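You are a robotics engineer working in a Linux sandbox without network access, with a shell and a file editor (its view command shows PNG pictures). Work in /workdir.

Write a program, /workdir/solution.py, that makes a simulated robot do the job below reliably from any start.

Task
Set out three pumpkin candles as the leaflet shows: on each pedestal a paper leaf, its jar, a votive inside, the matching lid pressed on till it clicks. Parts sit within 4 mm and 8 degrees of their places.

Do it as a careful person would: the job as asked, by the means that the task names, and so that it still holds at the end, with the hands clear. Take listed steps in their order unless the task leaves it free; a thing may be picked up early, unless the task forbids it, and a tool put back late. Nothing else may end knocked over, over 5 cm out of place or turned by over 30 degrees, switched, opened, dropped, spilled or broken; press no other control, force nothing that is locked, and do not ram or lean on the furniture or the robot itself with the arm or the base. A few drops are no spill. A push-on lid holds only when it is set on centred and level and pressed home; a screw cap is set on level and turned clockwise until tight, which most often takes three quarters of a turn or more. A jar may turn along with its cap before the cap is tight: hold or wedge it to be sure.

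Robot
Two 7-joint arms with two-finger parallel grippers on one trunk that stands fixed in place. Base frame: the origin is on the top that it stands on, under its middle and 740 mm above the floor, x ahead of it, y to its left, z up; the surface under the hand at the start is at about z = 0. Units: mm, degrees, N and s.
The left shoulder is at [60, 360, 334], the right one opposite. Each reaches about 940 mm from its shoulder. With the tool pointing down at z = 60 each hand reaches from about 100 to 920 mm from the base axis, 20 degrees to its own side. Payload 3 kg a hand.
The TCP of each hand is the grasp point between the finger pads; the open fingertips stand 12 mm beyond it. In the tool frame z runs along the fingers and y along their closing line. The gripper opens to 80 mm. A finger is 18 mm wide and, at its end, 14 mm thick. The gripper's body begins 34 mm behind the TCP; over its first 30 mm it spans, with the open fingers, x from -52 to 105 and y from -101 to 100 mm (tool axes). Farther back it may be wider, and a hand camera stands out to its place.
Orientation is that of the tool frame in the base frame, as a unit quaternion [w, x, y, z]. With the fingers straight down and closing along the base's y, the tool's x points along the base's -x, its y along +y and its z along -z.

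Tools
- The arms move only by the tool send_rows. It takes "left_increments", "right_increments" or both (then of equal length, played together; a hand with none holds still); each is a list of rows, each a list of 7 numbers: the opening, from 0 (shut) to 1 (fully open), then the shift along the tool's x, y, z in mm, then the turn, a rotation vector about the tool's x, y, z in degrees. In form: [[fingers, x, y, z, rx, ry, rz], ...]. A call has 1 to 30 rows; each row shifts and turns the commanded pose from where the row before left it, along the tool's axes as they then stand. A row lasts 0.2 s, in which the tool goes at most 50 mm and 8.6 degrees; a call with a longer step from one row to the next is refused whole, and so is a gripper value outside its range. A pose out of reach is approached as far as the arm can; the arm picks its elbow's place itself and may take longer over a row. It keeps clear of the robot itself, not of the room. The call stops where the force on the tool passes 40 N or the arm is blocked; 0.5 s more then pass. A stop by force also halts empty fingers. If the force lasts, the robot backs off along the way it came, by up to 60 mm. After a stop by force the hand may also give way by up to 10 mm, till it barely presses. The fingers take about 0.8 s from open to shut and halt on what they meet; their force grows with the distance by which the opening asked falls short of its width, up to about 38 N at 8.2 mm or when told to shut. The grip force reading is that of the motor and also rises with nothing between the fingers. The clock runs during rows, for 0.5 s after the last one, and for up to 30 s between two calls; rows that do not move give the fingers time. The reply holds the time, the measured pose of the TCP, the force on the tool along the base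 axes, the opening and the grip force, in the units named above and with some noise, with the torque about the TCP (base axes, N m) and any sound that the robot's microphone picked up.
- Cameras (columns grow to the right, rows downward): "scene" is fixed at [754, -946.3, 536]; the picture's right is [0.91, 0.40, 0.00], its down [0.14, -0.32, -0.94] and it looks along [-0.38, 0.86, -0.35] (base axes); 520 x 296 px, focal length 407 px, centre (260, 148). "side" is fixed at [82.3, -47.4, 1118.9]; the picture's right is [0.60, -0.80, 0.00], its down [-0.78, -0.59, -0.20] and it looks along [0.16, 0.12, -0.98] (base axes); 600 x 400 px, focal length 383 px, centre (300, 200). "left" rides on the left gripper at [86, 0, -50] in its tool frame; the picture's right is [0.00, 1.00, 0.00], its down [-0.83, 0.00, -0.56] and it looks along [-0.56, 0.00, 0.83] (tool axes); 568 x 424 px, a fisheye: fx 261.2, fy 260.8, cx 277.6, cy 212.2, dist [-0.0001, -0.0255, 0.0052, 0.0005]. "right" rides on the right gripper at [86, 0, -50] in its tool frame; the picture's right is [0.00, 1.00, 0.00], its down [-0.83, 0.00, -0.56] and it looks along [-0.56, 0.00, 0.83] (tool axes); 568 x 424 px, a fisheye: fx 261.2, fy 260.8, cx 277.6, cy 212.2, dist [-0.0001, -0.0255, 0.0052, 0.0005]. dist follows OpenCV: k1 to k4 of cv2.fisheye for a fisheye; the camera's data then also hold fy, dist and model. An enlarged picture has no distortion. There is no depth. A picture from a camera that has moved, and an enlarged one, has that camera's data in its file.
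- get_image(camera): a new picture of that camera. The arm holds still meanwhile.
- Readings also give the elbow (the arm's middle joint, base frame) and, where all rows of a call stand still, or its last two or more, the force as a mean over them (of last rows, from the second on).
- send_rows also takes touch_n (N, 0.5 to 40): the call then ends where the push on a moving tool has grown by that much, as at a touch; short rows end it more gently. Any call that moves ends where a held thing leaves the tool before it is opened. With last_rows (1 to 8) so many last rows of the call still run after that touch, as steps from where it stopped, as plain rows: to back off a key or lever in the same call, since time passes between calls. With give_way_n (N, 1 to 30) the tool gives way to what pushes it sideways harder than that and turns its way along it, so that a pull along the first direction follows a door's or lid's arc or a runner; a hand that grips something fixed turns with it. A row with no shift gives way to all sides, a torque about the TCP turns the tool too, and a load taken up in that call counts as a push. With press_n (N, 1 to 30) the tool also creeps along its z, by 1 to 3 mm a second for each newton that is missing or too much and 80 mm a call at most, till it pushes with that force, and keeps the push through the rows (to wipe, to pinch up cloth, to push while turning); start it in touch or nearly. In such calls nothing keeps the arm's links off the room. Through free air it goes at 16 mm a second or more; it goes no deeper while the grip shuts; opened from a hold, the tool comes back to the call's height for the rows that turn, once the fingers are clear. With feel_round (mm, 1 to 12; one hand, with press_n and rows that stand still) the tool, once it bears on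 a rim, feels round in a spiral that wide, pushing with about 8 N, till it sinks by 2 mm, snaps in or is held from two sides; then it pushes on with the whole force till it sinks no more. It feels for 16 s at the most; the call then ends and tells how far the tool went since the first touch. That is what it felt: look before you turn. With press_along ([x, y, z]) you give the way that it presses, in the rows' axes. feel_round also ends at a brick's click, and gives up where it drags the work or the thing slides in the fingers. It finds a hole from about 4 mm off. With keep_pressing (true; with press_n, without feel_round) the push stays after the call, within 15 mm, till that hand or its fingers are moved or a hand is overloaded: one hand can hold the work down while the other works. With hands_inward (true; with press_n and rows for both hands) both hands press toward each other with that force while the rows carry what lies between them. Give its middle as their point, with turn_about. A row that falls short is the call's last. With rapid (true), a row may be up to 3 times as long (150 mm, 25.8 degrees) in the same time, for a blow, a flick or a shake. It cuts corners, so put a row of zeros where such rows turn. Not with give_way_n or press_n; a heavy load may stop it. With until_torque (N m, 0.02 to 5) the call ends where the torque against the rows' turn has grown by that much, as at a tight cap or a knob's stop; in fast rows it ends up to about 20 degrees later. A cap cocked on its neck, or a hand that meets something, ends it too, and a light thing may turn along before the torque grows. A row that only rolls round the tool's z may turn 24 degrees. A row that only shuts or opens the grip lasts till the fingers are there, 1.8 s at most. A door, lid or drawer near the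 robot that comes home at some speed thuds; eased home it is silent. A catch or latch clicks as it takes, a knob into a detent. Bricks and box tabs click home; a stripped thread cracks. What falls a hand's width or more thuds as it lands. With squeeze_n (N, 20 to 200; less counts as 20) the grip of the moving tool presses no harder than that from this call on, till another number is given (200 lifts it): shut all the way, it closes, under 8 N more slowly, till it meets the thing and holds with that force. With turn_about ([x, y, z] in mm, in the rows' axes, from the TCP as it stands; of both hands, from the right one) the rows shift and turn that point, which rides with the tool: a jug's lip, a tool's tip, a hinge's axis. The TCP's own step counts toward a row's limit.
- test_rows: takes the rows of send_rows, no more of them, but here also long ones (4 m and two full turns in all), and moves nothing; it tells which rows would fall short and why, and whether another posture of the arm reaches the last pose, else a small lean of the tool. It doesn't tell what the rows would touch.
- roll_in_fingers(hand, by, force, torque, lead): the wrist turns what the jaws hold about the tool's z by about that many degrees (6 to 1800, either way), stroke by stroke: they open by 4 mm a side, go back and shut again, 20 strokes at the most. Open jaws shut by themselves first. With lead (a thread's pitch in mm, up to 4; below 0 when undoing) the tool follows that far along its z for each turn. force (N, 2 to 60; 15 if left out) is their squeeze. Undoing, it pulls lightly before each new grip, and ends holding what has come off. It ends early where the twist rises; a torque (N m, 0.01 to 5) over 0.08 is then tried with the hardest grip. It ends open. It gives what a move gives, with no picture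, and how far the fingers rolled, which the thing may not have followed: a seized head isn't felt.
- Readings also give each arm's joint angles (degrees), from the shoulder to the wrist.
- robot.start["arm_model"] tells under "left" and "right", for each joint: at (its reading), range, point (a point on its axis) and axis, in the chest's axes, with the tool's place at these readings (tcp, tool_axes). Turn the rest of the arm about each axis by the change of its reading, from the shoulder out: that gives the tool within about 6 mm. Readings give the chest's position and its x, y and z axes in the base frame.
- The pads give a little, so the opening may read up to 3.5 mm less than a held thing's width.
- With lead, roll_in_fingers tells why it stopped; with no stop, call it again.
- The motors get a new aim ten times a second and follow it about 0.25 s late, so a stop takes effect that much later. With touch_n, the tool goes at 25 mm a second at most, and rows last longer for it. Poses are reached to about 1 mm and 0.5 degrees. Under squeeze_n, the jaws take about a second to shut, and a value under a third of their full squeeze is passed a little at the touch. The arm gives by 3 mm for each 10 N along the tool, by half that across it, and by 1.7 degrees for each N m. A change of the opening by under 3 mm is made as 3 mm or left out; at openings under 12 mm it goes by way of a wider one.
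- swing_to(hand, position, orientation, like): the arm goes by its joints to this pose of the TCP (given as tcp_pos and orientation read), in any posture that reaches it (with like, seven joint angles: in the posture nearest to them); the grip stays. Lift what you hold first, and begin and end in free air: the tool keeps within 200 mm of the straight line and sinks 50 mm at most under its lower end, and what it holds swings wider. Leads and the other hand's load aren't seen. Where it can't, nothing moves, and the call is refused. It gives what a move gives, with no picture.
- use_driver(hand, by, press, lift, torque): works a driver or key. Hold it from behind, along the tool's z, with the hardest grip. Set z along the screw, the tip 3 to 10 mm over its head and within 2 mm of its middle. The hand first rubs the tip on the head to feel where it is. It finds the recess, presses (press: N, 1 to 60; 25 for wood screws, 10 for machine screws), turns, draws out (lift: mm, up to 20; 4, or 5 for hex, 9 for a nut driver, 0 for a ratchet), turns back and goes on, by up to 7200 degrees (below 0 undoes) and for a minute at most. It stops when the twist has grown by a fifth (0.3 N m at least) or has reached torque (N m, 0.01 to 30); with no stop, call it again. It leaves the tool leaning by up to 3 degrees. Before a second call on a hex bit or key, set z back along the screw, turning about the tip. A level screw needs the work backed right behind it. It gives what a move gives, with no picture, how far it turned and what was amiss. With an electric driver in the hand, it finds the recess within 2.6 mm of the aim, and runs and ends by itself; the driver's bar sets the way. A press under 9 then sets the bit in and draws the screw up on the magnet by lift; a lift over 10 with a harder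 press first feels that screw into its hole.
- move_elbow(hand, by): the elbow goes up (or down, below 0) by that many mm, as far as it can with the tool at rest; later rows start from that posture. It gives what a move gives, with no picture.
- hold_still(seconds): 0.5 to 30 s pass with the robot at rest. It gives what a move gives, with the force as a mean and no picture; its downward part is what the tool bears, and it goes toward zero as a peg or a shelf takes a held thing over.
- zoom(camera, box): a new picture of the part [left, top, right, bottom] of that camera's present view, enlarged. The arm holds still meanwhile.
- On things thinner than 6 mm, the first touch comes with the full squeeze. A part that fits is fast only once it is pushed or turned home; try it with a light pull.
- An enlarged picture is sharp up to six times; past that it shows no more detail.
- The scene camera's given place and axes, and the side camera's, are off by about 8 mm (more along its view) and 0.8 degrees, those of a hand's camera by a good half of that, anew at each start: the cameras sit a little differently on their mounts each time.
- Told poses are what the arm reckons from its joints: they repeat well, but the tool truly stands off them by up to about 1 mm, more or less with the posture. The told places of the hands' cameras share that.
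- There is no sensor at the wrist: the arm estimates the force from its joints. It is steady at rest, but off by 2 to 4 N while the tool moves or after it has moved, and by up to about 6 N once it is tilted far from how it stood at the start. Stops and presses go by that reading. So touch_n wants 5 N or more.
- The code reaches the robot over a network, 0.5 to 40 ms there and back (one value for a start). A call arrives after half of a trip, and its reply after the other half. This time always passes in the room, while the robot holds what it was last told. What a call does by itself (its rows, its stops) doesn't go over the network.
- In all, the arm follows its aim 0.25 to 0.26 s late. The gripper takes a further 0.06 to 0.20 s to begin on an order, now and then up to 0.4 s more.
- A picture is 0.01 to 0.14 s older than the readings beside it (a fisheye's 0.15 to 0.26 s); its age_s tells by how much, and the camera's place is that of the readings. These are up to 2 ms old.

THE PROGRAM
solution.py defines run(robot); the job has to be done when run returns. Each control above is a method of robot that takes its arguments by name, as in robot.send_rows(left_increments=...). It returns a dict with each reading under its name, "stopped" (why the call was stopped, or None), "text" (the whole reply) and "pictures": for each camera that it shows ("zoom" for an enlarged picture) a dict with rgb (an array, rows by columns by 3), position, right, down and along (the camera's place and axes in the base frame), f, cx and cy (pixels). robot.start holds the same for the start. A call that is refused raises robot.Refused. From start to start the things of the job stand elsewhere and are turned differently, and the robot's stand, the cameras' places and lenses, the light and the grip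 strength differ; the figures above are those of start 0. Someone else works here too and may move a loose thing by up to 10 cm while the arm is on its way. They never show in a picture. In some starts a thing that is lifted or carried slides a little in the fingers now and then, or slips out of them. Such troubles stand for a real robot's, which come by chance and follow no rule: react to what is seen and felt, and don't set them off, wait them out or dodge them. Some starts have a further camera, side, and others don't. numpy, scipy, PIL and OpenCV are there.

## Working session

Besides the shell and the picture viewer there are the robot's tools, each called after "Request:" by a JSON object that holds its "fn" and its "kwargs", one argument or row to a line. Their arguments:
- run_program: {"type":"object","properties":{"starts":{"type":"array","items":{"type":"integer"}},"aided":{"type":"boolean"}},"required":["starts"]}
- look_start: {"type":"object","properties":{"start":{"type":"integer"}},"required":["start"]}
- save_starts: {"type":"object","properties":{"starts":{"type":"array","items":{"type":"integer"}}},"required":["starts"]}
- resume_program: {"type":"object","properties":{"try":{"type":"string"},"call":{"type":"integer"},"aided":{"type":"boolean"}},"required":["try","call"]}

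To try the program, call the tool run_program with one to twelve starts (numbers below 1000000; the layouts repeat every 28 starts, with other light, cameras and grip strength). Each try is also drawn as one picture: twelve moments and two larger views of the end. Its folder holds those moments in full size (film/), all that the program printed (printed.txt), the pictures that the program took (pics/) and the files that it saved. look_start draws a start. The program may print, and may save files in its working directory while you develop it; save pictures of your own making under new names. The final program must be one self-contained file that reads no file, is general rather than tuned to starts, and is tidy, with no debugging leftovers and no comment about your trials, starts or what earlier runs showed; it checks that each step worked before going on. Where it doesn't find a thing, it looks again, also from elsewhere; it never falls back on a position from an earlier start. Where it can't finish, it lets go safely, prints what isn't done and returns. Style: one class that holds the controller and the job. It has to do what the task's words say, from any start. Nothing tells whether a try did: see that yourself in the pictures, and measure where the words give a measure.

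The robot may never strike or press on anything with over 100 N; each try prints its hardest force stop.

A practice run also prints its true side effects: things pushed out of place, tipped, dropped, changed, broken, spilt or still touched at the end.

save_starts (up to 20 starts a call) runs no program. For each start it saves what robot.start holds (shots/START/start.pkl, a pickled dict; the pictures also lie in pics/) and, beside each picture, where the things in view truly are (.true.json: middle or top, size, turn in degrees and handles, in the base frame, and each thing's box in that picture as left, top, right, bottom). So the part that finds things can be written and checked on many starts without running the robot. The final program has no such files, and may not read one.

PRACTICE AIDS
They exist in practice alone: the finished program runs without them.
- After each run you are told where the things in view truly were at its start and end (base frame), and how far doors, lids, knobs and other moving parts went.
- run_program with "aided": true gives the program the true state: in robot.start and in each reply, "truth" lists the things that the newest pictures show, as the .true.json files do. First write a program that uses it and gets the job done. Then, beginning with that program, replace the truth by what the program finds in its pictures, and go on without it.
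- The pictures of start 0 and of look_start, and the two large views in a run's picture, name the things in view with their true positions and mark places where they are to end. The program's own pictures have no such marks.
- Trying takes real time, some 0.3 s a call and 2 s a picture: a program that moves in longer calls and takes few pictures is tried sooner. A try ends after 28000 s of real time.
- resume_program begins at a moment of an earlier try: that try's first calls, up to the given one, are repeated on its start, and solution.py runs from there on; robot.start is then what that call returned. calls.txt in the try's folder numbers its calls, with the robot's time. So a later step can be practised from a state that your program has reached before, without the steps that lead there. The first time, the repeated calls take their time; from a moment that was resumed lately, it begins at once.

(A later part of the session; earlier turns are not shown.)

```bash
cd /workdir && cat src/a_head.py src/b_vision.py
```

```text
"""Sets out three pumpkin candles on the riser, as the leaflet shows.

Units are mm, degrees and N.  A pose is a 4 x 4 matrix in the base frame.
"""
from contextlib import contextmanager
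from itertools import product
from types import SimpleNamespace as Record

import cv2
import numpy as np
from numpy.linalg import inv
from scipy.ndimage import gaussian_filter1d
from scipy.sparse.csgraph import dijkstra
from scipy.spatial.distance import cdist
from scipy.spatial.transform import Rotation


# ---------------------------------------------------------------- geometry

X, Y, Z = 0, 1, 2


def shift(x=0.0, y=0.0, z=0.0):
    """The shift, or stack of shifts."""
    offset = np.stack(np.broadcast_arrays(x, y, z), -1)
    pose = np.zeros(offset.shape[:-1] + (4, 4)) + np.eye(4)
    pose[..., :3, 3] = offset
    return pose


def spin(axis, degrees):
    """The turn, or stack of turns, about one axis."""
    angle = np.radians(degrees)
    i, j = (axis + 1) % 3, (axis + 2) % 3
    pose = np.zeros(np.shape(angle) + (4, 4)) + np.eye(4)
    pose[..., i, i] = pose[..., j, j] = np.cos(angle)
    pose[..., j, i], pose[..., i, j] = np.sin(angle), -np.sin(angle)
    return pose


def apply(pose, points):
    return np.asarray(points, float) @ pose[..., :3, :3].swapaxes(-1, -2) + pose[..., None, :3, 3]


def nudged(pose, step):
    """The pose shifted by step[:3] and turned about its origin by the rotation vector step[3:]."""
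    moved = pose.copy()
    moved[:3, 3] += step[:3]
    moved[:3, :3] = Rotation.from_rotvec(step[3:], degrees=True).as_matrix() @ pose[:3, :3]
    return moved


def step_between(start, end):
    """The step that nudges one pose onto another."""
    turn = Rotation.from_matrix(end[..., :3, :3] @ start[..., :3, :3].swapaxes(-1, -2))
    return np.concatenate([end[..., :3, 3] - start[..., :3, 3], turn.as_rotvec(degrees=True)], -1)


def size(vector):
    return np.linalg.norm(vector, axis=-1)


def unit(vector):
    return vector / np.maximum(size(vector), 1e-9)[..., None]


def heading(pose):
    return np.degrees(np.arctan2(pose[1, 0], pose[0, 0]))


def tilt(pose):
    return np.degrees(np.arccos(np.clip(pose[2, 2], -1, 1)))


def nearest(poses, pose):
    """Of some poses, the one that is turned least from this."""
    return poses[size(step_between(poses, pose)[:, 3:]).argmin()]


def lattice(*axes):
    return np.stack(np.meshgrid(*axes, indexing='ij'), -1).reshape(-1, len(axes)).astype(float)


def ring(radius, z, x=0.0, count=48):
    angle = np.linspace(0, 2 * np.pi, count, endpoint=False)
    return np.column_stack([x + radius * np.cos(angle), radius * np.sin(angle), np.full(count, z)])


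def drum(radius, low, high, x=0.0):
    return np.vstack([ring(radius, low, x), ring(radius, high, x)])


def lobed(radius, z, dent):
    """A ring of ten lobes, from crease to crease; the first lobe points along x."""
    angle = np.radians(np.arange(-18, 342, 6))
    swell = radius * (1 - dent * (1 - np.abs(np.cos(5 * angle))))
    return np.column_stack([swell * np.cos(angle), swell * np.sin(angle), np.full(60, z)])


def pumpkin(profile, dent):
    """The ten convex wedges of a pumpkin with this (radius, height) profile."""
    wedge = [lobed(radius, z, dent)[:7] for radius, z in profile] + [[(0, 0, z) for _, z in profile]]
    return list(apply(spin(Z, np.arange(0, 360, 36)), np.vstack(wedge)))


def tube(path, sides):
    """The convex pieces of a stalk along (x, z, radius) stations."""
    path = np.array(path, float)
    lean = np.degrees(np.arctan2(np.gradient(path[:, 0]), np.gradient(path[:, 1])))
    rings = [apply(shift(x, 0, z) @ spin(Y, a), ring(r, 0, count=sides)) for (x, z, r), a in zip(path, lean)]
    return [np.vstack(pair) for pair in zip(rings, rings[1:])]


def block(xs, ys, zs, frame=np.eye(4)):
    """A solid is a box in a frame of its own, its upright edges rounded out by a radius."""
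    low, high = np.array([xs, ys, zs], float).T
    return Record(frame=frame @ shift(*(low + high) / 2), half=(high - low) / 2, radius=0.0)


def column(x, y, radius, low, high, frame=np.eye(4)):
    return Record(frame=frame @ shift(x, y, (low + high) / 2), half=np.array([0, 0, (high - low) / 2]),
                  radius=radius)


def placed(solids, pose):
    return [Record(frame=pose @ s.frame, half=s.half, radius=s.radius) for s in solids]


def bulk(solids):
    """Short convex pieces that make up as much of some solids as is above the table."""
    pieces = []
    for solid in solids:
        cuts = np.linspace(-1, 1, int(solid.half[0] / 40) + 2) * solid.half[0]
        rim = np.unique(ring(solid.radius, 0, count=16), axis=0)
        for ends in zip(cuts, cuts[1:]):
            box = lattice(np.unique(ends), *[np.unique(np.linspace(-h, h, 7)) for h in solid.half[1:]])
            pieces.append(apply(solid.frame, (box[:, None] + rim).reshape(-1, 3)).clip((-np.inf, -np.inf, 0)))
    return pieces


def distance(solid, points):
    """Signed distance of points from a solid."""
    def outside(a, b):
        return np.sqrt(np.maximum(a, 0) ** 2 + np.maximum(b, 0) ** 2) + np.minimum(np.maximum(a, b), 0)

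    local = solid.frame[:3, :3].T @ (points.reshape(-1, 3) - solid.frame[:3, 3]).T
    x, y, z = (np.abs(local) - solid.half[:, None]).astype(np.float32)
    return outside(outside(x, y) - solid.radius, z).reshape(points.shape[:-1])


def beads(start, end, radius, count):
    """A row of balls, each (x, y, z, radius)."""
    return np.column_stack([np.linspace(start, end, count), np.full(count, radius)])


# ---------------------------------------------------------------- vision

# Colours as (log red/green, log green/blue), less those of the table top.
PALETTE = [('wood', 0.0, 0.0), ('wood', 0.05, 0.08), ('pale', -0.11, -0.14), ('pale', -0.16, -0.28),
           ('blue', -0.42, -0.48), ('green', -0.25, 0.39), ('red', 0.62, -0.12),
           ('orange', 0.26, 0.34), ('orange', 0.48, 0.45), ('orange', 0.33, 0.08)]
COLOURS = ('red', 'green', 'blue', 'orange', 'pale')
CONTRAST = np.array([2.5, 2.0, 1.0], np.float32)    # what two chromas and brightness count at an edge
CHANCE = 0.35                                       # the share of a wrong outline that meets some edge
STANDING, LOOSE = (10, 10, 0.3, 0.3, 0.3, 20), (20, 20, 6, 10, 10, 20)    # how far a fit may take a thing
FLOORS = (0, 16)                                    # the heights of the table and of the leaf rest
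TOP = lattice(range(-60, 840, 4), range(-900, 1000, 4), [0]).reshape(225, -1, 3)    # a grid on the table


def make_view(picture, mount=np.eye(4), table=None):
    """A picture with its camera, which sits off its told place by the mount."""
    told = shift(*picture['position'])
    axes = np.column_stack([picture['right'], picture['down'], picture['along']])
    told[:3, :3] = Rotation.from_matrix(axes).as_matrix()
    red, green, blue = cv2.split(np.log(picture['rgb'].astype(np.float32) + 8))
    return Record(told=told, pose=told @ mount, table=table, shape=red.shape,
                  f=np.array([picture['f'], picture.get('fy', picture['f'])]),
                  centre=np.array([picture['cx'], picture['cy']]) - 0.5,
                  dist=picture['dist'] if picture.get('model') == 'fisheye' else None,
                  pixels=np.dstack([red - green, green - blue, (red + green + blue) / 3]),
                  open=np.ones(red.shape, np.float32))


def project(camera, points):
    seen = (np.asarray(points, float) - camera.pose[:3, 3]) @ camera.pose[:3, :3]
    if camera.dist is None:
        return camera.centre + camera.f * seen[..., :2] / np.maximum(seen[..., 2:], 1)
    angle = np.arctan2(size(seen[..., :2]), seen[..., 2])[..., None]
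    bent = angle * np.polyval([*camera.dist[::-1], 1], np.minimum(angle, 1.3) ** 2)
    return camera.centre + camera.f * unit(seen[..., :2]) * bent


def sample(camera, image, points):
    """What the image holds where a 2-d array of points shows; zero outside it."""
    return cv2.remap(image, project(camera, points).astype(np.float32), None, cv2.INTER_LINEAR)


def blurred(image, pixels):
    return cv2.GaussianBlur(image.astype(np.float32), (0, 0), pixels)


def grown(mask, pixels):
    return cv2.dilate(mask, cv2.getStructuringElement(cv2.MORPH_ELLIPSE, (2 * pixels + 1,) * 2))


def aimed(view, target, radius, scale):
    """A virtual camera at the view's place that looks at a target with scale mm to the pixel."""
    ray = target - view.pose[:3, 3]
    down = unit(np.cross(ray, view.pose[:3, 0]))
    pose = view.pose.copy()
    pose[:3, :3] = np.column_stack([np.cross(down, unit(ray)), down, unit(ray)])
    half = int(radius / scale)
    return Record(pose=pose, f=size(ray) / scale, centre=half, dist=None, shape=(2 * half + 1,) * 2,
                  depth=size(ray), scale=scale)


def screen(camera):
    """The points, at its target's depth, that the pixels of a virtual camera show."""
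    rows, columns = camera.shape
    flat = (lattice(range(rows), range(columns))[:, ::-1] - camera.centre) / camera.f
    return apply(camera.pose, np.column_stack([flat, np.ones(len(flat))]) * camera.depth).reshape(rows, columns, 3)


def polygon(camera, piece, pose):
    """The corners of a piece's outline as (x, y, z, column, row), clockwise in the picture.
    A flat piece is taken as it is listed, any other as convex."""
    points = apply(pose, piece)
    pixels = np.clip(project(camera, points), -2e4, 2e4).astype(np.float32)
    order = cv2.convexHull(pixels, returnPoints=False)[:, 0] if np.ptp(piece[:, 2]) else np.arange(len(piece))
    if cv2.contourArea(pixels[order], oriented=True) < 0:
        order = order[::-1]
    return np.hstack([points, pixels])[order]


def filled(camera, polygons):
    mask = np.zeros(camera.shape, np.uint8)
    for corner_list in polygons:
        cv2.fillPoly(mask, [np.round(corner_list[:, 3:] * 16).astype(np.int32)], 1, shift=4)
    return mask


def hide(view, pieces, pose, degrees):
    """Marks what these pieces cover, and a margin of so many degrees, as not to be used."""
    ahead = [piece[unit(apply(inv(view.pose) @ pose, piece))[:, 2] > 0.15] for piece in pieces]
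    mask = filled(view, [polygon(view, piece, pose) for piece in ahead if len(piece) > 2])
    view.open[grown(mask, int(np.radians(degrees) * view.f[0]) + 1) > 0] = 0


def middle_of(kind, pose):
    return apply(pose, [kind.middle])[0]


def grounded(kind, pose):
    """The pose raised or lowered until the thing just touches the table."""
    return shift(z=-apply(pose, np.vstack(sum(kind.layers, [])))[:, 2].min()) @ pose


def contour(camera, kind, pose, gap):
    """Points along the visible edges of a thing, about gap pixels apart, with outward normals."""
    from_above = (camera.pose[:3, 3] - pose[:3, 3]) @ pose[:3, 2] > kind.middle[2]
    cover, found = np.zeros(camera.shape, np.uint8), []
    for layer in kind.layers if from_above else kind.layers[::-1]:
        outlines = [polygon(camera, piece, pose) for piece in layer]
        starts = np.vstack(outlines)
        sides = np.vstack([np.roll(outline, -1, 0) for outline in outlines]) - starts
        ends = np.cumsum(size(sides[:, 3:]))
        along = np.arange(gap / 2, ends[-1], gap)
        side = np.searchsorted(ends, along)
        spots = starts[side] + sides[side] * (1 - (ends[side] - along) / size(sides[side, 3:]))[:, None]
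        normals = unit(sides[side, 3:])[:, ::-1] * [1, -1]
        mask = filled(camera, outlines)
        u, v = np.clip(np.round(spots[:, 3:] + 1.7 * normals), 0, camera.shape[0] - 1).astype(int).T
        free = (mask[v, u] == 0) & (grown(cover, 2)[v, u] == 0)
        stress = kind.stress if layer is kind.layers[0] else 1
        marks = np.tile([gap * camera.scale * stress, layer is kind.layers[-1]], (len(spots), 1))
        found.append(np.hstack([spots, normals, marks])[free])
        cover |= mask
    found = np.vstack(found)
    return Record(points=found[:, :3], pixels=found[:, 3:5], normals=found[:, 5:7],
                  lengths=found[:, 7], outer=found[:, 8], cover=cover)


def table_colour(view):
    """The chroma of the table top, from a view over it."""
    chroma = sample(view, blurred(view.pixels, 1), TOP[40:165, 140:350])[..., :2].reshape(-1, 2)
    warm = np.median(chroma[chroma.sum(1) >= np.median(chroma.sum(1))], 0)
    return np.median(chroma[size(chroma - warm) < 0.1], 0)


def colour_map(view, colour):
    """How much each pixel of a view has the colour, from 0 to 1.  The wood's own colour is
    followed across the picture, as the light's sheen pales it."""
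    chroma = cv2.resize(view.pixels[..., :2], None, fx=0.5, fy=0.5, interpolation=cv2.INTER_AREA) - view.table
    coarse, sheen, width = chroma[::4, ::4], 0, view.f[0] / 60
    for _ in range(5):
        wood = size(coarse - sheen) < 0.07
        sheen = blurred(coarse * wood[..., None], width) / (blurred(wood, width)[..., None] + 0.02)
    plain = chroma - cv2.resize(sheen, chroma.shape[1::-1])
    misses = [size((plain if name == 'wood' else chroma) - tone) for name, *tone in PALETTE]
    wanted = np.array([name == colour for name, *_ in PALETTE], np.float32)
    return cv2.resize(wanted[np.argmin(misses, 0)], view.shape[::-1])


def share_of(view, kind, pose, colour):
    """Which share of a thing has a colour in a view."""
    cover = filled(view, [polygon(view, piece, pose) for piece in sum(kind.layers, [])]) * view.open
    return (colour_map(view, colour) * cover).sum() / (cover.sum() + 1)


def colour_of(view, kind, pose):
    """The colour of a thing in a view.  Pale counts little, as any glaze shows it in its sheen."""
    return max(COLOURS, key=lambda colour: share_of(view, kind, pose, colour) * (0.4 if colour == 'pale' else 1))


def blobs(view, colour, region):
    """Where patches of a colour and of a part's size lie in a region of the table, the clearest first."""
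    grid = TOP + [0, 0, 20]
    patch = sample(view, colour_map(view, colour) * view.open, grid)
    peak = blurred(patch, 3 if colour == 'pale' else 6) - 1.6 * blurred(patch, 16)
    found = (peak >= grown(peak, 9)) & (peak > 0.1) & region
    return grid[found][np.argsort(-peak[found])]


def locate(views, kind, colour, poses):
    """Of many poses, that at which a thing covers most of its colour and is least fringed by it."""
    score = np.zeros(len(poses))
    for view in views:
        hue = blurred((colour_map(view, colour) - 0.5) * view.open, 2)
        for first in range(0, len(poses), 20000):
            batch = slice(first, first + 20000)
            score[batch] += sample(view, hue, apply(poses[batch], kind.inside)).mean(1)
            score[batch] -= sample(view, hue, apply(poses[batch], kind.fringe)).mean(1)
    return poses[score.argmax()]


def match(view, hue, kind, guesses, slack):
    """Slides each guessed pose level across the picture by up to slack mm, to where its edges
    and its colour agree best.  Returns the poses, the best first."""
    middle = apply(guesses, [kind.middle])[:, 0].mean(0)
    camera = aimed(view, middle, kind.reach * 1.4 + slack, kind.grain)
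    stamp = aimed(view, middle, kind.reach * 1.4, kind.grain)
    points = screen(camera)
    blur = max(0.6, 0.5 * size(project(view, points[camera.centre, camera.centre + 1]) - project(view, middle)))
    usable = sample(view, view.open, points) > 0.99
    tint = ((sample(view, blurred(hue, blur), points) - 0.4) * usable).astype(np.float32)
    pixels = sample(view, blurred(view.pixels, blur), points) * CONTRAST
    across, down = (cv2.Sobel(pixels, -1, *order, scale=1 / 8) for order in ((1, 0), (0, 1)))
    inner = grown((~usable).astype(np.uint8), 2) == 0
    edges = []
    for angle in np.arange(8) * np.pi / 8:
        strength = size(across * np.cos(angle) + down * np.sin(angle))
        squarely = (strength ** 2 / ((across ** 2 + down ** 2).sum(-1) + 1e-9)) ** 4
        edges.append(blurred(inner * (squarely * strength / (strength + 0.04) - 0.15), 0.8))
    span = camera.shape[0] - stamp.shape[0] + 1
    scores, poses = [], []
    for guess in guesses:
        line = contour(stamp, kind, guess, 3)
        stencil = (2.0 * line.cover - grown(line.cover, 4)) * kind.trust * kind.grain ** 2 * 4 / kind.reach
        score = cv2.matchTemplate(tint, stencil.astype(np.float32), cv2.TM_CCORR)
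        sectors = np.round(np.arctan2(line.normals[:, 1], line.normals[:, 0]) * 8 / np.pi).astype(int) % 8
        spots = np.clip(np.round(line.pixels), 0, stamp.shape[0] - 1).astype(int)
        for (u, v), sector, length in zip(spots, sectors, line.lengths):
            score += length * edges[sector][v:v + span, u:u + span]
        row, col = np.unravel_index(score.argmax(), score.shape)
        ray = points[row + stamp.centre, col + stamp.centre] - view.pose[:3, 3]
        slide = view.pose[:3, 3] + ray * (middle[2] - view.pose[2, 3]) / ray[2] - middle
        scores.append(score[row, col])
        poses.append(shift(*slide) @ guess)
    return np.array(poses)[np.argsort(scores)[::-1]]


def edge_offsets(view, hue, kind, pose, reach):
    """Searches the picture for the edges of a thing, up to reach mm to either side of where the
    pose puts them."""
    camera = aimed(view, middle_of(kind, pose), kind.reach * 1.8, kind.reach / 100)
    line = contour(camera, kind, pose, 4)
    rays = unit(line.points - view.pose[:3, 3])
    tangents = unit(np.cross(rays, line.normals @ camera.pose[:3, :2].T))
    normals = np.cross(tangents, rays)
    pixel = 1 / np.median(size(project(view, line.points + normals) - project(view, line.points)))
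    blur = max(1.1 * pixel, reach / 12)
    steps = np.linspace(-1, 1, 61) * (reach + 2 * blur)
    spacing = steps[1] - steps[0]
    across = line.points[:, None] + steps[:, None] * normals[:, None]
    profile = sum(sample(view, view.pixels, across + side * blur * tangents[:, None]) for side in (-1.5, 0, 1.5)) / 3
    slope = size(gaussian_filter1d(profile * CONTRAST, blur / spacing, axis=1, order=1)) * blur / spacing
    fade = -gaussian_filter1d(sample(view, hue, across), 7, axis=1, order=1, mode='nearest') * 7 / 0.4
    usable = sample(view, view.open, across) > 0.99
    usable = gaussian_filter1d(usable.astype(float), blur / spacing, axis=1) > 0.995
    peaks = (slope >= np.roll(slope, 1, 1)) & (slope >= np.roll(slope, -1, 1)) & usable & (np.abs(steps) <= reach)
    merit = peaks * np.sqrt(slope) * np.exp(-0.5 * (steps / reach) ** 2)
    merit *= 1 + 2 * kind.trust * line.outer[:, None] * np.clip(fade, 0, 1)
    rows, best = np.arange(len(merit)), np.clip(merit.argmax(1), 1, len(steps) - 2)
    before, top, after = (slope[rows, best + k] for k in (-1, 0, 1))
    between = np.clip(0.5 * (before - after) / np.minimum(before - 2 * top + after, -1e-9), -1, 1)
    return Record(points=line.points, normals=normals, offsets=steps[best] + spacing * between, pixel=pixel,
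                  lengths=line.lengths * usable[:, len(steps) // 2], whole=line.lengths.sum(),
                  sure=np.minimum(top / 0.03, 1) ** 2 * (merit.max(1) > 0))


def fit(views, hues, kind, pose, spread, reaches, frame=np.eye(4), mount_spread=(0,) * 6, anchors=()):
    """Fits a thing's pose to the edges in the views; spread tells how far it may stray along and
    about the axes of frame.  The camera's mount is fitted too if it is given room, also to the
    anchors: (view, hue, kind, pose) of what has a known place.  Tells which share of the edges was
    shown, the quality (the share of those that agree), the evidence (the length of edge that agrees
    beyond chance) and the balance (the length that agrees less that which does not)."""
    room = np.maximum(np.concatenate([spread, mount_spread]), 1e-4)
    axes, strayed, mount = frame[:3, :3], np.zeros(12), inv(views[0].told) @ views[0].pose
    for reach in reaches:
        found, slopes = [], []
        for view, hue, seen, where in [*((view, hue, kind, pose) for view, hue in zip(views, hues)), *anchors]:
            if any(mount_spread):
                view = Record(**{**vars(view), 'pose': view.told @ mount})
            edges = edge_offsets(view, hue, seen, where, reach)
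            lever = np.radians(np.cross(edges.points - pose[:3, 3], edges.normals))
            swing = np.radians(np.cross(edges.points - view.pose[:3, 3], edges.normals))
            own, eye = axes * (seen is kind), view.pose[:3, :3]
            slopes.append(np.hstack([edges.normals @ own, lever @ own, -edges.normals @ eye, -swing @ eye]))
            found.append(np.column_stack([edges.offsets, edges.lengths, edges.lengths / edges.whole, edges.sure,
                                          np.full(len(lever), 0.25 + edges.pixel)]))
        slope = np.vstack(slopes)
        offsets, lengths, weights, sure, noise = np.vstack(found).T
        step = np.zeros(12)
        for share in (0.6, 0.4, 0.25, 0.2):
            scale = np.maximum(share * reach, noise)
            pull = 40 * weights * sure / (scale ** 2 * (1 + ((offsets - slope @ step) / scale) ** 2) ** 2)
            step = np.linalg.solve(slope.T * pull @ slope + np.diag(room ** -2),
                                   slope.T @ (pull * offsets) - strayed / room ** 2)
        strayed += step
        pose = nudged(pose, np.concatenate([axes @ step[:3], axes @ step[3:6]]))
        mount = mount @ nudged(np.eye(4), step[6:])
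    agree = sure * np.exp(-((offsets - slope @ step) / noise) ** 2)
    return Record(kind=kind, pose=pose, mount=mount, shown=weights.sum() / len(views),
                  quality=agree @ weights / (weights.sum() + 1e-3), evidence=(agree - CHANCE) @ lengths,
                  balance=(2 * agree - 1) @ lengths)


def stem_side(view, hue, pose):
    """A lid's dome is the same at ten turns: the one at which its stem's edges agree best, the
    stem covers most of what is not coloured like the dome, and its cap most gold."""
    camera = aimed(view, middle_of(LID, pose), LID.reach * 1.2, 0.4)
    pixels, usable = (sample(view, image, screen(camera)) for image in (view.pixels, view.open))
    stem, dome = LID.layers

    def mask(pieces, turn):
        return usable * filled(camera, [polygon(camera, piece, turn) for piece in pieces])

    cover = mask(dome, pose) > 0
    if not cover.any():
        return pose
    unlike = (pixels - np.median(pixels[cover], 0)) * CONTRAST
    glint = blurred(unlike[..., 2] > 0.3, 1.5) > 0.1
    odd = (np.minimum(size(unlike), 1.0) - 0.45) * cover * ~glint
    gold = np.clip(1.5 - size((pixels[..., :2] - view.table - (0.13, 0.38)) / (0.16, 0.28)), 0, 1) - 0.3

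    def merit(turn):
        coloured = (odd * mask(stem, turn) + gold * mask(stem[-1:], turn)).sum() * camera.scale ** 2
        return coloured + fit([view], [hue], LID, turn, STANDING, (1.5, 1)).evidence

    return max(pose @ JAR.turns, key=merit)


def recognise(view, kind, colour, guesses, slack, level=False):
    """The best fit of a thing that lies within slack mm of one of the guessed poses.  A leaf is
    held to the guess's height and slope only if it is known to be level; else it is laid flat on
    the table or on the leaf rest where that fits as well."""
    def refine(pose, flat=level):
        standing = flat or (kind.name != 'leaf' and abs(tilt(pose) - 90) > 85)
        return fit([view], [hue], kind, pose, STANDING if standing else LOOSE, kind.reaches)

    hue = colour_map(view, colour)
    ranked = match(view, hue, kind, guesses, slack)
    upside_down = [pose for pose in ranked[4:] if tilt(pose) > 140]    # these have few edges, and rank low
    best = max(map(refine, [*ranked[:4], *upside_down[:2]]), key=lambda found: found.balance)
    if kind is LID and tilt(best.pose) < 90:
        return refine(stem_side(view, hue, best.pose))
    if kind is LID:    # how it has rolled does not matter
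        best.pose = best.pose @ spin(Z, np.degrees(np.arctan2(best.pose[2, 1], best.pose[2, 0])) - 18)
    for height in FLOORS if kind.name == 'leaf' else ():
        if abs(best.pose[2, 3] - height) < 5 and tilt(best.pose) < 4:
            flat = refine(shift(*best.pose[:2, 3], height) @ spin(Z, heading(best.pose)), True)
            return flat if flat.quality > best.quality - 0.1 else best
    return best


def proven(view, found):
    """Whether a fit shows a thing to be there.  On bare wood, a picture's grain can pass for its edges."""
    return found.quality - max(share_of(view, found.kind, found.pose, 'wood') - 0.2, 0) / 2 >= found.kind.proof


def table_edge(view):
    """The y at which the table ends on the left."""
    wood = sample(view, colour_map(view, 'wood'), TOP[55:180]).mean(0)
    return TOP[0, np.argmax(np.cumsum(wood - 0.3)), 1]
```

```bash
cd /workdir && cat src/c_things.py src/d_arm.py
```

```text
# ---------------------------------------------------------------- the things
#
# A kind of thing has, in its own frame (z up, the origin under its middle):
#   layers    pieces whose outlines show in a picture, the topmost first
#   stress    what the first layer's edges count, and trust: what its colour counts
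#   middle, reach, grain    a ball about it, and the size of the detail that tells it
#   reaches   how far each round of a fit looks for its edges
#   proof     the quality of fit that shows it to be there
#   inside, fringe    points within it and about it, by which a large or flat thing is located
#   solids    what the arm must keep off, and balls: the same while it is carried
#   cover     pieces that hide it in a picture, where its layers do not
#   rests     the ways it may lie on the table, about its middle, and upsets: further ways after a fall
#   turns     the turns about z that leave it the same
#   hold      the ways to grip it, and rescues: further ways after a fall

DOWN = spin(Y, 180)    # the tool with its fingers down and closing along y
LEANS = (0, 15, -15, 30, -24, 45, -33, 58, -45, 74, 90)
BY_THE_FOOT = [(90, 3), (100, 3), (-90, 3), (-95, 3), (-100, 3), (-105, 3), (-120, 6), (-135, 6)]    # of what lies


def hold(x, tip, width, squeeze, leans, more=(), askew=0.0, behind=0.0, slant=0.0, play=1.5):
    """Grips with the fingertips tip mm above the thing's foot, from all sides and at these leans,
    which raise the camera when above zero; more lists further pairs of lean and tip.  askew is the
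    cost of closing along x instead of y, behind that of having the camera on the side of -x.
    The fingers close squarely on a stem that slants toward x, and it turns by about play in them.
    The grips come as a coarse set and, for tight spots, as a fine one."""
    sets = []
    for chosen, step in ((leans, 18), (range(min(leans), max(leans), 7), 6)):
        stances = np.array([(lean, tip) for lean in chosen] + list(more))
        stance, yaw = lattice(range(len(stances)), range(0, 360, step)).T
        lean, low = stances[stance.astype(int)].T
        across = np.sin(np.radians(yaw))
        height = low + 12 * np.abs(np.cos(np.radians(lean))) + 9 * np.abs(np.sin(np.radians(lean)))
        grips = shift(x, 0, height) @ spin(Z, yaw) @ spin(X, slant * across) @ spin(Y, lean) @ DOWN
        cost = (lean / 30) ** 2 + 0.3 * (lean < 0) + 2 * (yaw % 18 > 0)
        sets.append(Record(grips=grips, stance=stance, yaw=yaw,
                           cost=cost + askew * across ** 2 + behind * (np.abs(yaw - 180) > 90)))
    return Record(sets=sets, grips=sets[0].grips, width=width, squeeze=squeeze, play=play, opening=min(80, width + 28))


FINGERTIPS = np.vstack([hold(x, 1, 0, 0, LEANS[:4]).grips for x in (0, 20, 40)])    # on a leaf's blade


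def all_round(pose, step, span=360):
    return spin(Z, np.arange(0, span, step)) @ pose


def rescue(grips, width, edge):
    """Grips on a fallen thing.  It is set down in the pose edge, and settles upright or on its side."""
    return Record(grips=grips.reshape(-1, 4, 4), width=width, squeeze=20, play=8.0, opening=min(80, width + 28),
                  edge=edge)


def crosswise(height):
    """Grips across a thing that is to be turned over, this high above its foot."""
    leans = spin(Y, np.arange(64, 170, 4))[:, None]
    return shift(z=height) @ spin(Z, 18) @ leans @ all_round(DOWN, 180) @ shift(z=-2)


def endwise(middle, tip):
    """Grips on both ends of what has rolled against something, the fingertips tip mm above its axis."""
    rolls = spin(Z, np.array([6, 18, 30]))[:, None]
    return shift(z=middle) @ rolls @ spin(Y, 90) @ all_round(spin(Z, 90) @ DOWN, 180) @ shift(z=-12 - tip)


def tipped(degrees, middle, height):
    """A pose tipped toward the crease between two lobes, with the thing's middle at this height."""
    return shift(z=height) @ spin(Y, -degrees) @ spin(Z, -18) @ shift(z=-middle)


def ways_to_lie(kind, place, fallen):
    """The poses in which a thing may lie at a place on the table."""
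    return shift(*place[:2]) @ np.array([*kind.rests, *(kind.upsets if fallen else [])])


def sagged(grip):
    """The poses, in the tool's frame, to which a leaf may slide and swing by its stalk."""
    x, z, pitch, yaw = lattice(range(-12, 13, 4), range(-8, 21, 4), range(-72, 73, 6), range(-24, 25, 6)).T
    return shift(x, 0, z) @ spin(Y, pitch) @ inv(grip) @ shift(grip[0, 3]) @ spin(Z, yaw) @ shift(-grip[0, 3])


def leaf(half_outline):
    half = np.reshape(half_outline, (-1, 2))
    outline = np.vstack([half, half[-2:0:-1] * [1, -1]]).astype(np.float32)
    blade = np.column_stack([outline, np.full(len(outline), 1.2)])
    root = half[-1, 0]
    stalk = tube([(root + x, z, 2) for x, z in ((0.3, 2), (-4.2, 4), (-6.6, 9), (-8.1, 17), (-8.8, 25.7))], 12)
    return Record(name='leaf', layers=[stalk, [blade]], stress=2.0, trust=2.0, middle=(0, 0, 0), reach=75, grain=2.5,
                  reaches=(12, 10, 8, 6, 4, 3, 2, 1.5, 1), proof=0.57, inside=0.94 * blade, fringe=1.06 * blade,
                  solids=[column(-12, 0, 50, -1, 2), column(18, 0, 50, -1, 2), column(root - 6, 0, 8, 0, 29)],
                  balls=lattice((-50, -25, 0, 25, 50), (-35, 0, 35), [0], [16]),
                  rests=all_round(shift(z=8), 12), upsets=[], rescues=[], turns=all_round(np.eye(4), 360),
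                  hold=hold(root - 8.2, 10, 3.5, 20, LEANS[:8], askew=10.0, behind=0.5, play=5.0))


MAPLE = leaf([61.3, 0, 35.4, 11.1, 34.7, 19.4, 6.4, 12.6, 16.7, 27.9, 11.6, 34.2, 16.8, 54.2, -7.3, 40.4, -16.4, 43,
              -27.5, 23.6, -34.9, 31.1, -56.5, 37.4, -48, 19.1, -49.5, 0])
OAK = leaf([68.3, 0, 67.6, 4.4, 64, 9.6, 60.6, 11, 51, 12.3, 46.3, 15.9, 46.4, 18.8, 51.2, 27.5, 50.9, 30.8, 46, 34.2,
            41.6, 34.2, 38, 32.3, 31.1, 25.6, 27.1, 25.3, 22.4, 29.3, 22.1, 32.2, 24, 43, 22.5, 46.6, 19.8, 47.9,
            14.5, 47.9, 9.5, 45.8, 6.3, 41.1, 3.5, 32.8, 0, 28.9, -5.9, 28.2, -7.8, 30.5, -9.3, 41.3, -11.6, 42.9,
            -14.6, 43, -20, 40.8, -23.2, 37.9, -27, 25.3, -29.3, 20.9, -32.6, 18.4, -34.4, 19.3, -36.7, 24.2,
            -41.5, 27, -46.4, 24.8, -49.3, 20.7, -52, 12.1, -58.7, 4.2, -59.3, 0])
BIRCH = leaf([67.6, 0, 65.6, 3.1, 60.2, 3.2, 58.6, 6.8, 53.5, 7.1, 51.9, 11, 47, 11.7, 45.4, 15.9, 40.6, 16.6, 39,
              20.9, 34.2, 21.7, 32.6, 25.9, 27.9, 26.7, 26.2, 31, 21.4, 31.7, 19.5, 35.8, 14.6, 36.5, 12.4, 40.4,
              7.5, 40.7, 5.2, 44, 0.2, 43.9, -2.5, 46.5, -7.5, 45.9, -10.6, 47.8, -15.7, 46.4, -19, 47.5, -23.6,
              45.4, -26.9, 45.4, -34.3, 41.7, -40.9, 36.1, -49.2, 24.7, -52.5, 17, -54.4, 9, -54.3, 0])
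JAR = Record(name='jar', stress=1.0, trust=0.5, middle=(0, 0, 24), reach=36, grain=1.0,
             layers=[[ring(20.7, 47.4)], [lobed(26.7, 48.3, 0.083)],
                     pumpkin([(20.8, 0.3), (24.4, 3), (27.3, 8), (29.6, 16), (30.3, 26), (29.7, 36), (28.2, 43),
                              (26.7, 48.3)], 0.083)],
             reaches=(4, 3, 2, 1.5, 1), proof=0.4,
             solids=[column(0, 0, 32, 0, 48)], balls=np.array([(0, 0, 24, 35.0)]),
             rests=np.vstack([all_round(np.eye(4), 9, 36), all_round(tipped(86, 24, 28.7), 10)]),
             turns=all_round(np.eye(4), 36), hold=hold(0, 20, 57.5, 20, LEANS, BY_THE_FOOT),
             upsets=all_round(tipped(180, 24, 24.3), 9, 36),
             rescues=[rescue(crosswise(22), 58, tipped(105, 24, 31.3)),
                      rescue(endwise(24, 12), 48, tipped(86, 24, 28.7))])
VOTIVE = Record(name='votive', stress=2.5, trust=0.5, middle=(0, 0, 15), reach=24, grain=0.8,
                layers=[[drum(0.85, 30, 38)], [np.vstack([ring(17.8, 29.9), ring(18.5, 28.7)])],
                        [np.vstack([ring(18.5, 28.7), ring(18.25, 1.8), ring(17, 0)])]],
                reaches=(4, 3, 2, 1.5, 1), proof=0.4,
                solids=[column(0, 0, 21, 0, 38)], balls=np.array([(0, 0, 18, 21.0)]),
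                rests=np.array([np.eye(4), *all_round(tipped(90, 15, 18.3), 10)]),
                turns=all_round(np.eye(4), 18), hold=hold(0, 19.5, 36, 20, LEANS, BY_THE_FOOT),
                upsets=[tipped(180, 15, 15), *all_round(tipped(151, 15, 21), 20)],
                rescues=[rescue(crosswise(11), 36, tipped(105, 15, 21.5)),
                         rescue(endwise(15, 4), 30, tipped(90, 15, 18.3))])
LID = Record(name='lid', stress=2.5, trust=0.5, middle=(0, 0, 20), reach=32, grain=0.9,
             layers=[tube([(0, 20.5, 7), (0, 26, 5.2), (0.85, 33, 4.75), (2.5, 40, 4.9), (6.7, 44.2, 5)], 5),
                     pumpkin([(26.4, 6.6), (26.5, 9), (25.6, 13), (23.1, 16.5), (18.8, 19.5), (13.6, 22)], 0.07)
                     + [drum(18.8, 0, 7)]],
             reaches=(4, 3, 2, 1.5, 1), proof=0.4,
             solids=[column(0, 0, 29, 0, 22), column(2, 0, 11, 22, 51)], balls=np.array([(0, 0, 18, 29.0)]),
             rests=all_round(np.eye(4), 12), turns=all_round(np.eye(4), 360),
             hold=hold(3, 24.5, 9.2, 200, LEANS, askew=6.0, slant=17.0),
             upsets=all_round(tipped(130, 20, 15.2), 10), rescues=[rescue(crosswise(8), 52, tipped(48, 8, 20))])

# The leaflet's plan, by pedestal: its place along the riser and its height, the leaf with its
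# colour, its turn and how far its middle lies beyond the pedestal's, and the jar's colour.
PLAN = [Record(x=-135, top=40, leaf=MAPLE, leaf_colour='red', turn=-105, beyond=3.0, colour='pale'),
        Record(x=135, top=56, leaf=BIRCH, leaf_colour='green', turn=-70, beyond=3.7, colour='orange'),
        Record(x=0, top=75, leaf=OAK, leaf_colour='orange', turn=-80, beyond=1.7, colour='blue')]

RISER = Record(name='riser', stress=1.0, trust=0.5, middle=(0, 0, 30), reach=200, grain=3.0,
               layers=[[drum(42, p.top - 8, p.top, p.x) for p in PLAN], [lattice((-185, 185), (-55, 55), (0, 18))]],
               solids=[block((-188, 188), (-58, 58), (0, 19))] + [column(p.x, 0, 44, 0, p.top) for p in PLAN],
               inside=lattice(np.linspace(-165, 165, 7), (-38, 0, 38), [20]),
               fringe=np.vstack([lattice(np.linspace(-165, 165, 7), (-78, 78), [10]),
                                 lattice((-212, 212), (-35, -12, 12, 35), [10])]))
RISER.cover = bulk(RISER.solids)
SHEET = shift(y=-95) @ spin(X, -30)
LEAFLET = Record(name='leaflet', stress=1.0, trust=2.0, middle=(0, -10, 130), reach=260,
                 layers=[[apply(SHEET, lattice((-210, 210), [0], (0, 306)))]],
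                 solids=[block((-224, 224), (-15, 175), (-10, 320), SHEET)],
                 cover=bulk([block((-224, 224), (-5, 175), (0, 316), SHEET)]),
                 inside=apply(SHEET, lattice(np.linspace(-190, 190, 7), [0], (18, 70, 130))),
                 fringe=np.vstack([lattice(np.linspace(-190, 190, 7), [-118], [0]),
                                   apply(SHEET, lattice((-235, 235), [0], (15, 50, 90)))]))


# ---------------------------------------------------------------- the arms

LINKS = [(0, 0, 0), (0, 0, 0), (0, 0, 0), (82.5, 0, 316), (-82.5, 0, 384), (0, 0, 0), (-88, 0, 207)]
LOWEST = np.array([-157, -92, -157, 14, -157, -26, -202])    # joint angles that are used
HIGHEST = np.array([157, 92, 157, 169, 157, 135, 112])
AT_EASE = np.array([0, 0, 0, 130, 0, 50, -45])
LEEWAY = np.array([130, 90, 90, 90, 80, 90, 140])
PARKED = np.array([0, -35, 0, 100, 0, 115, 0.0])
SURVEYING = np.array([4, -14, 3, 104, 4, 114, 7.0])

# Balls (x, y, z, radius) that cover the right arm, by the joint whose frame carries them.
# The left arm is its mirror image.
UPPER_ARM = {1: np.vstack([beads((0, -70, 0), (0, 70, 0), 62, 3), beads((0, 0, 70), (0, 0, 230), 62, 3)])}
FOREARM = {3: np.vstack([beads((0, -52, 0), (0, 52, 0), 62, 2), beads((-50, 0, 30), (-82, 0, 160), 64, 3)]),
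           4: np.vstack([beads((0, 50, -160), (0, 92, -50), 42, 3), [(0, 75, 0, 56)]]),
           5: np.vstack([beads((0, -5, 0), (-88, 0, 0), 56, 3), [(-88, 0, -42, 50)]])}
PALM = np.vstack([lattice((-13, 13), np.linspace(-84, 84, 8), [-51], [18.5]), beads((0, -70, -75), (0, 70, -75), 33, 5),
                  [(-36, 0, -60, 20), (-36, 0, -82, 20), (87, 0, -52, 24), (55, 0, -75, 22)],
                  beads((0, 0, -230), (0, 0, -125), 48, 3), np.column_stack([ring(55, -120, count=4), [32] * 4])])
SHYNESS = np.repeat([10, 5, 2], [21, 4, 13])    # how much more each ball of the hand shuns the arms' bases

# What does not move: the table, the post of the robot's head, and each arm's base below its shoulder.
TABLE = block((-2000, 2000), (-2000, 2000), (-500, 0))
POLE = shift(0, 0, 110) @ spin(Y, -16)
POST = [column(0, 0, 51, 0, 86), block((-112, 71), (-31, 31), (84, 113)), column(0, 0, 25, 0, 620, POLE)]
BASE = [column(0, 0, 73, -334, -290), column(0, 0, 69, -290, -240), column(0, 0, 64, -240, 0),
        block((-160, 2), (-96, 96), (-334, -320)), block((-160, 0), (-70, 70), (-334, -240))]
SKIRT = 95    # how near to a base's axis a leaf can lie


def hand_balls(opening):
    fingers = [(0, side * (opening / 2 + out), z, radius)
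               for side in (-1, 1) for out, z, radius in ((6, 3, 9), (7, -8, 10), (14, -22, 15))]
    return np.vstack([PALM, fingers])


def hand_pieces(opening):
    """Convex pieces of the hand that its own camera sees."""
    inner = opening / 2
    finger = [lattice((-9, 9), (inner, inner + 14), (-10, 12)), lattice((-11, 11), (inner, inner + 28), (-36, -10))]
    body = [lattice((-50, 31), (y, y + 17), (-50, -34)) for y in range(-102, 102, 17)]
    return finger + [piece * [1, -1, 1] for piece in finger] + body


def pads(opening):
    """The finger pads, as a kind of thing in the tool's frame."""
    pad = lattice((-9.15, 9.15), (opening / 2, opening / 2 + 9.4), (-5.5, 9.1))
    return Record(layers=[[pad, pad * [1, -1, 1]]], stress=1.0, trust=0.0, middle=(0, 0, 0), reach=opening / 2 + 14)


def joint_frames(arm, joints):
    """The frames of the seven joints, of which the last is the tool's."""
    frames = [arm.shoulder]
    for j, link in enumerate(LINKS):
        turn = spin(Y, joints[..., j]) if j % 2 else spin(Z, arm.sign * joints[..., j])
        frames.append(frames[-1] @ shift(*link) @ turn)
    return np.stack(frames[1:], -3)


def tool_pose(arm, joints):
    return joint_frames(arm, joints)[..., -1, :, :]


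def carried(pose, balls):
    centres = apply(pose, balls[:, :3])
    return np.concatenate([centres, np.broadcast_to(balls[:, 3:], centres.shape[:-1] + (1,))], -1)


def link_balls(arm, frames, links):
    mirror = [1, arm.sign, 1, 1]
    return np.concatenate([carried(frames[..., j, :, :], balls * mirror) for j, balls in links.items()], -2)


def gaps(balls, solids):
    """How far each set of balls stays from each solid."""
    low, high = (extreme(balls[..., :3].reshape(-1, 3), 0) for extreme in (np.min, np.max))
    found = np.full(balls.shape[:-2] + (len(solids),), 100.0)
    for k, solid in enumerate(solids):
        extent = np.abs(solid.frame[:3, :3]) @ solid.half + solid.radius + 95
        if np.all(solid.frame[:3, 3] + extent > low) and np.all(solid.frame[:3, 3] - extent < high):
            found[..., k] = (distance(solid, balls[..., :3]) - balls[..., 3]).min(-1)
    return found


def own_gaps(arm, frames, hand):
    """How far the hand's balls stay from where the robot stops short of itself: about the upper
    arm and about the two bases."""
    upper = link_balls(arm, frames, UPPER_ARM)[..., None, :, :]
    from_arm = (size(hand[..., None, :3] - upper[..., :3]) - hand[..., None, 3] - upper[..., 3] - 20).min((-1, -2))
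    x, y, z, radius = np.moveaxis(hand[..., :len(SHYNESS), :], -1, 0)
    from_base = np.hypot(x - arm.shoulder[0, 3], np.abs(y) - abs(arm.shoulder[1, 3])) - radius - SHYNESS
    return np.stack([from_arm, 3 * (from_base - np.interp(z, (0, 140), (110, 86))).min(-1)], -1)


def crowding(gap):
    """The cost of passing things closely; endless where one is touched."""
    return np.where(gap.min(-1) < 0, np.inf, 3 * (np.maximum(1 - gap / 18, 0) ** 2).sum(-1))


def strain(joints):
    """The cost of a posture; endless beyond the joints' limits."""
    margin = np.minimum(joints - LOWEST, HIGHEST - joints)
    cost = (((joints - AT_EASE) / LEEWAY) ** 2 + np.maximum(1 - margin / 15, 0) ** 2).sum(-1)
    return np.where(margin.min(-1) >= 0, cost, np.inf)


def postures(arm, poses, count=6):
    """For each tool pose, the easiest few of its unlike postures.  The last joint is tried
    through its range; the others follow from it."""
    roll = np.arange(-201.0, 111.0, 2.0)
    flange = (inv(arm.shoulder) @ poses)[:, None] @ spin(Z, -arm.sign * roll) @ inv(shift(*LINKS[6]))
    wrist = flange[..., :3, 3]
    upper, fore = size(LINKS[3]), size(LINKS[4])
    straight = np.arctan2(LINKS[3][0], LINKS[3][2]) - np.arctan2(LINKS[4][0], LINKS[4][2])
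    with np.errstate(invalid='ignore', divide='ignore'):
        elbow = np.degrees(straight + np.arccos((size(wrist) ** 2 - upper ** 2 - fore ** 2) / (2 * upper * fore)))
        in_forearm = spin(Y, -elbow)[..., :3, :3] @ LINKS[3] + LINKS[4]
        x, y, z = np.einsum('...ji,...j->i...', flange[..., :3, :3], wrist)
        bend = -np.arctan2(x, z) + np.multiply.outer([1, -1], np.arccos(in_forearm[..., 2] / np.hypot(x, z)))
        twist = np.arctan2(-y / in_forearm[..., 0], (x * np.cos(bend) + z * np.sin(bend)) / in_forearm[..., 0])
    bend, twist = (np.degrees(bend) + 90) % 360 - 90, np.degrees(twist)
    turn = flange @ spin(Y, -bend) @ spin(Z, -twist) @ spin(Y, -elbow)
    side = np.array([1, -1])[:, None, None, None]
    pan = np.degrees(np.arctan2(side * turn[..., 1, 2], side * turn[..., 0, 2]))
    lean = side * np.degrees(np.arccos(np.clip(turn[..., 2, 2], -1, 1)))
    swivel = np.degrees(np.arctan2(side * turn[..., 2, 1], -side * turn[..., 2, 0]))
    angles = arm.sign * pan, lean, arm.sign * swivel, elbow, arm.sign * twist, bend, roll
    joints = np.stack(np.broadcast_arrays(*angles), -1)
    groups = joints.reshape(2, 2, len(poses), 26, 6, 7).transpose(2, 1, 3, 0, 4, 5).reshape(len(poses), 52, 12, 7)
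    leaders = np.take_along_axis(groups, strain(groups).argmin(-1)[..., None, None], 2)[:, :, 0]
    return np.take_along_axis(leaders, strain(leaders).argsort(1)[:, :count, None], 1)


def follow(arm, joints, ways):
    """The postures that the arm passes through as its tool goes along each way of poses, and
    whether it does so smoothly."""
    passed, smooth = [], np.ones(len(joints), bool)
    signs, scale = np.where(np.arange(7) % 2, 1, arm.sign), np.array([1, 1, 1, 5, 5, 5])
    for poses in ways.swapaxes(0, 1):
        before = joints
        for attempt in range(4):
            frames = joint_frames(arm, joints)
            error = step_between(frames[:, -1], poses) * scale
            if attempt == 0:
                length = size(error)
            axes = np.stack([frames[:, j, :3, Y if j % 2 else Z] for j in range(7)], 1) * signs[:, None]
            levers = np.radians(np.cross(axes, frames[:, -1:, :3, 3] - frames[:, :, :3, 3]))
            slope = np.concatenate([levers, axes], -1) * scale
            push = np.linalg.solve(slope.swapaxes(1, 2) @ slope + 0.01 * np.eye(6), error[..., None])
            joints = joints + np.clip((slope @ push)[..., 0], -20, 20)
        smooth &= (size(error) < 0.5) & (np.abs(joints - before).max(1) < 1 + 0.6 * length)
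        passed.append(joints)
    return np.stack(passed, 1), smooth


def assess(arm, ways, opening, solids, load=None, daring=0):
    """What it costs to go along each way of tool poses, and from which posture.  load gives the
    balls of what is carried along each way; they may stay as near to things as they are at its
    end.  daring is taken off the margin that is kept about the robot itself."""
    cost, begin = np.full(len(ways), np.inf), np.zeros((len(ways), 7))
    hand = carried(ways, hand_balls(opening))
    gap = gaps(hand, solids).min(1)
    if load is not None:
        passing = gaps(load, solids)
        gap = np.minimum(gap, passing[:, :3].min(1) + np.maximum(8 - passing[:, -1], 0))
    live = np.flatnonzero(np.isfinite(crowding(gap)))
    if not len(live):
        return cost, begin
    starts = postures(arm, ways[live, 0])
    rows, columns = np.nonzero(np.isfinite(strain(starts)))
    if not len(rows):
        return cost, begin
    passed, smooth = follow(arm, starts[rows, columns], ways[live[rows]])
    frames = joint_frames(arm, passed[:, ::2])
    forearm = gaps(link_balls(arm, frames, FOREARM), solids).min(1) - 5
    own = own_gaps(arm, frames, hand[live[rows], ::2]).min(1) + daring
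    gap = np.hstack([np.minimum(gap[live[rows]], forearm), own])
    costs = np.full(starts.shape[:2], np.inf)
    costs[rows, columns] = np.where(smooth, crowding(gap) + strain(passed).max(1), np.inf)
    cost[live], begin[live] = costs.min(1), np.nan_to_num(starts[np.arange(len(live)), costs.argmin(1)])
    return cost, begin


def approach(contact):
    """The way to each tool pose of contact: from where the hand hovers along its fingers, then down."""
    raised = shift(z=30) @ contact
    return np.stack([raised @ shift(z=-60), raised @ shift(z=-30), raised, shift(z=15) @ contact, contact], -3)


def lookouts(target, distance, leans):
    """Tool poses, from all sides, at which the hand's camera sees a target from this distance."""
    lean, yaw = lattice(leans, range(0, 360, 30)).T
    return shift(*target) @ spin(Z, yaw) @ spin(Y, lean) @ DOWN @ shift(0.56 * distance - 86, 0, 50 - 0.83 * distance)


def route(arm, start, goal, balls, solids, random):
    """Postures between which the joints can go straight while the tool's balls and the arm keep
    clear.  The clearance asked for grows with the distance from both ends.  Where long steps are
    blocked, more postures are tried near them and short steps are preferred.  None if all fail."""
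    def clearance(joints):
        frames = joint_frames(arm, joints)
        hand = carried(frames[:, -1], balls)
        gap = np.minimum(gaps(hand, solids), gaps(link_balls(arm, frames, FOREARM), solids))
        return np.hstack([gap, own_gaps(arm, frames, hand)]), frames[:, -1, :3, 3]

    end_gaps, end_places = clearance(np.array([start, goal]))

    def clear(joints):
        gap, places = clearance(joints)
        ramps = end_gaps[:, None] - 2 + 0.12 * cdist(end_places, places)[..., None]
        return (gap >= np.minimum(ramps.min(0), room)).all(1)

    nodes, blocked, passable = np.array([start, goal]), set(), set()
    for extra, room in ((0, 25), (12, 25), (40, 25), (40, 15), (60, 15), (60, 8), (80, 8), (80, 4)):
        tight = nodes[random.choice(np.ravel([(0, 1), *blocked]), 2 * extra)]
        blocked = blocked if room == 25 else set()
        lifts = random.uniform((-40, -100, 0), (200, 100, 260), (extra + 6, 3))
        lifts[:6] = lattice([0], [0], (50, 50, 120, 120, 220, 220))
        ends = nodes[np.arange(len(lifts)) % 2]
        ways = shift(*np.multiply.outer(lifts.T, np.linspace(0.25, 1, 4))) @ tool_pose(arm, ends)[:, None]
        blend = np.vstack([random.dirichlet([1, 1, 0.7], 2 * extra) @ [start, goal, PARKED], tight])
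        fresh = np.vstack([follow(arm, ends, ways)[0][:, -1], blend + random.normal(0, 15, blend.shape)])
        nodes = np.vstack([nodes, fresh[np.isfinite(strain(fresh)) & clear(fresh)]])
        lengths = (cdist(nodes, nodes, w=[1, 1, 0.6, 1, 0.3, 0.3, 0.1]) + 15) ** (1 if extra < 40 else 3)
        for _ in range(250):
            for a, b in blocked:
                lengths[a, b] = lengths[b, a] = np.inf
            parents = dijkstra(lengths, indices=1, return_predecessors=True)[1]
            if parents[0] < 0:
                break
            path = [0]
            while path[-1] != 1:
                path.append(parents[path[-1]])
            for a, b in zip(path, path[1:]):
                if (a, b) not in passable:
                    steps = int(np.abs(nodes[a] - nodes[b]).max() / 1.5) + 2
                    if not clear(np.linspace(nodes[a], nodes[b], steps)).all():
                        blocked.add((a, b))
                        break
                    passable.add((a, b))
            else:
                return nodes[path]
    return None
```

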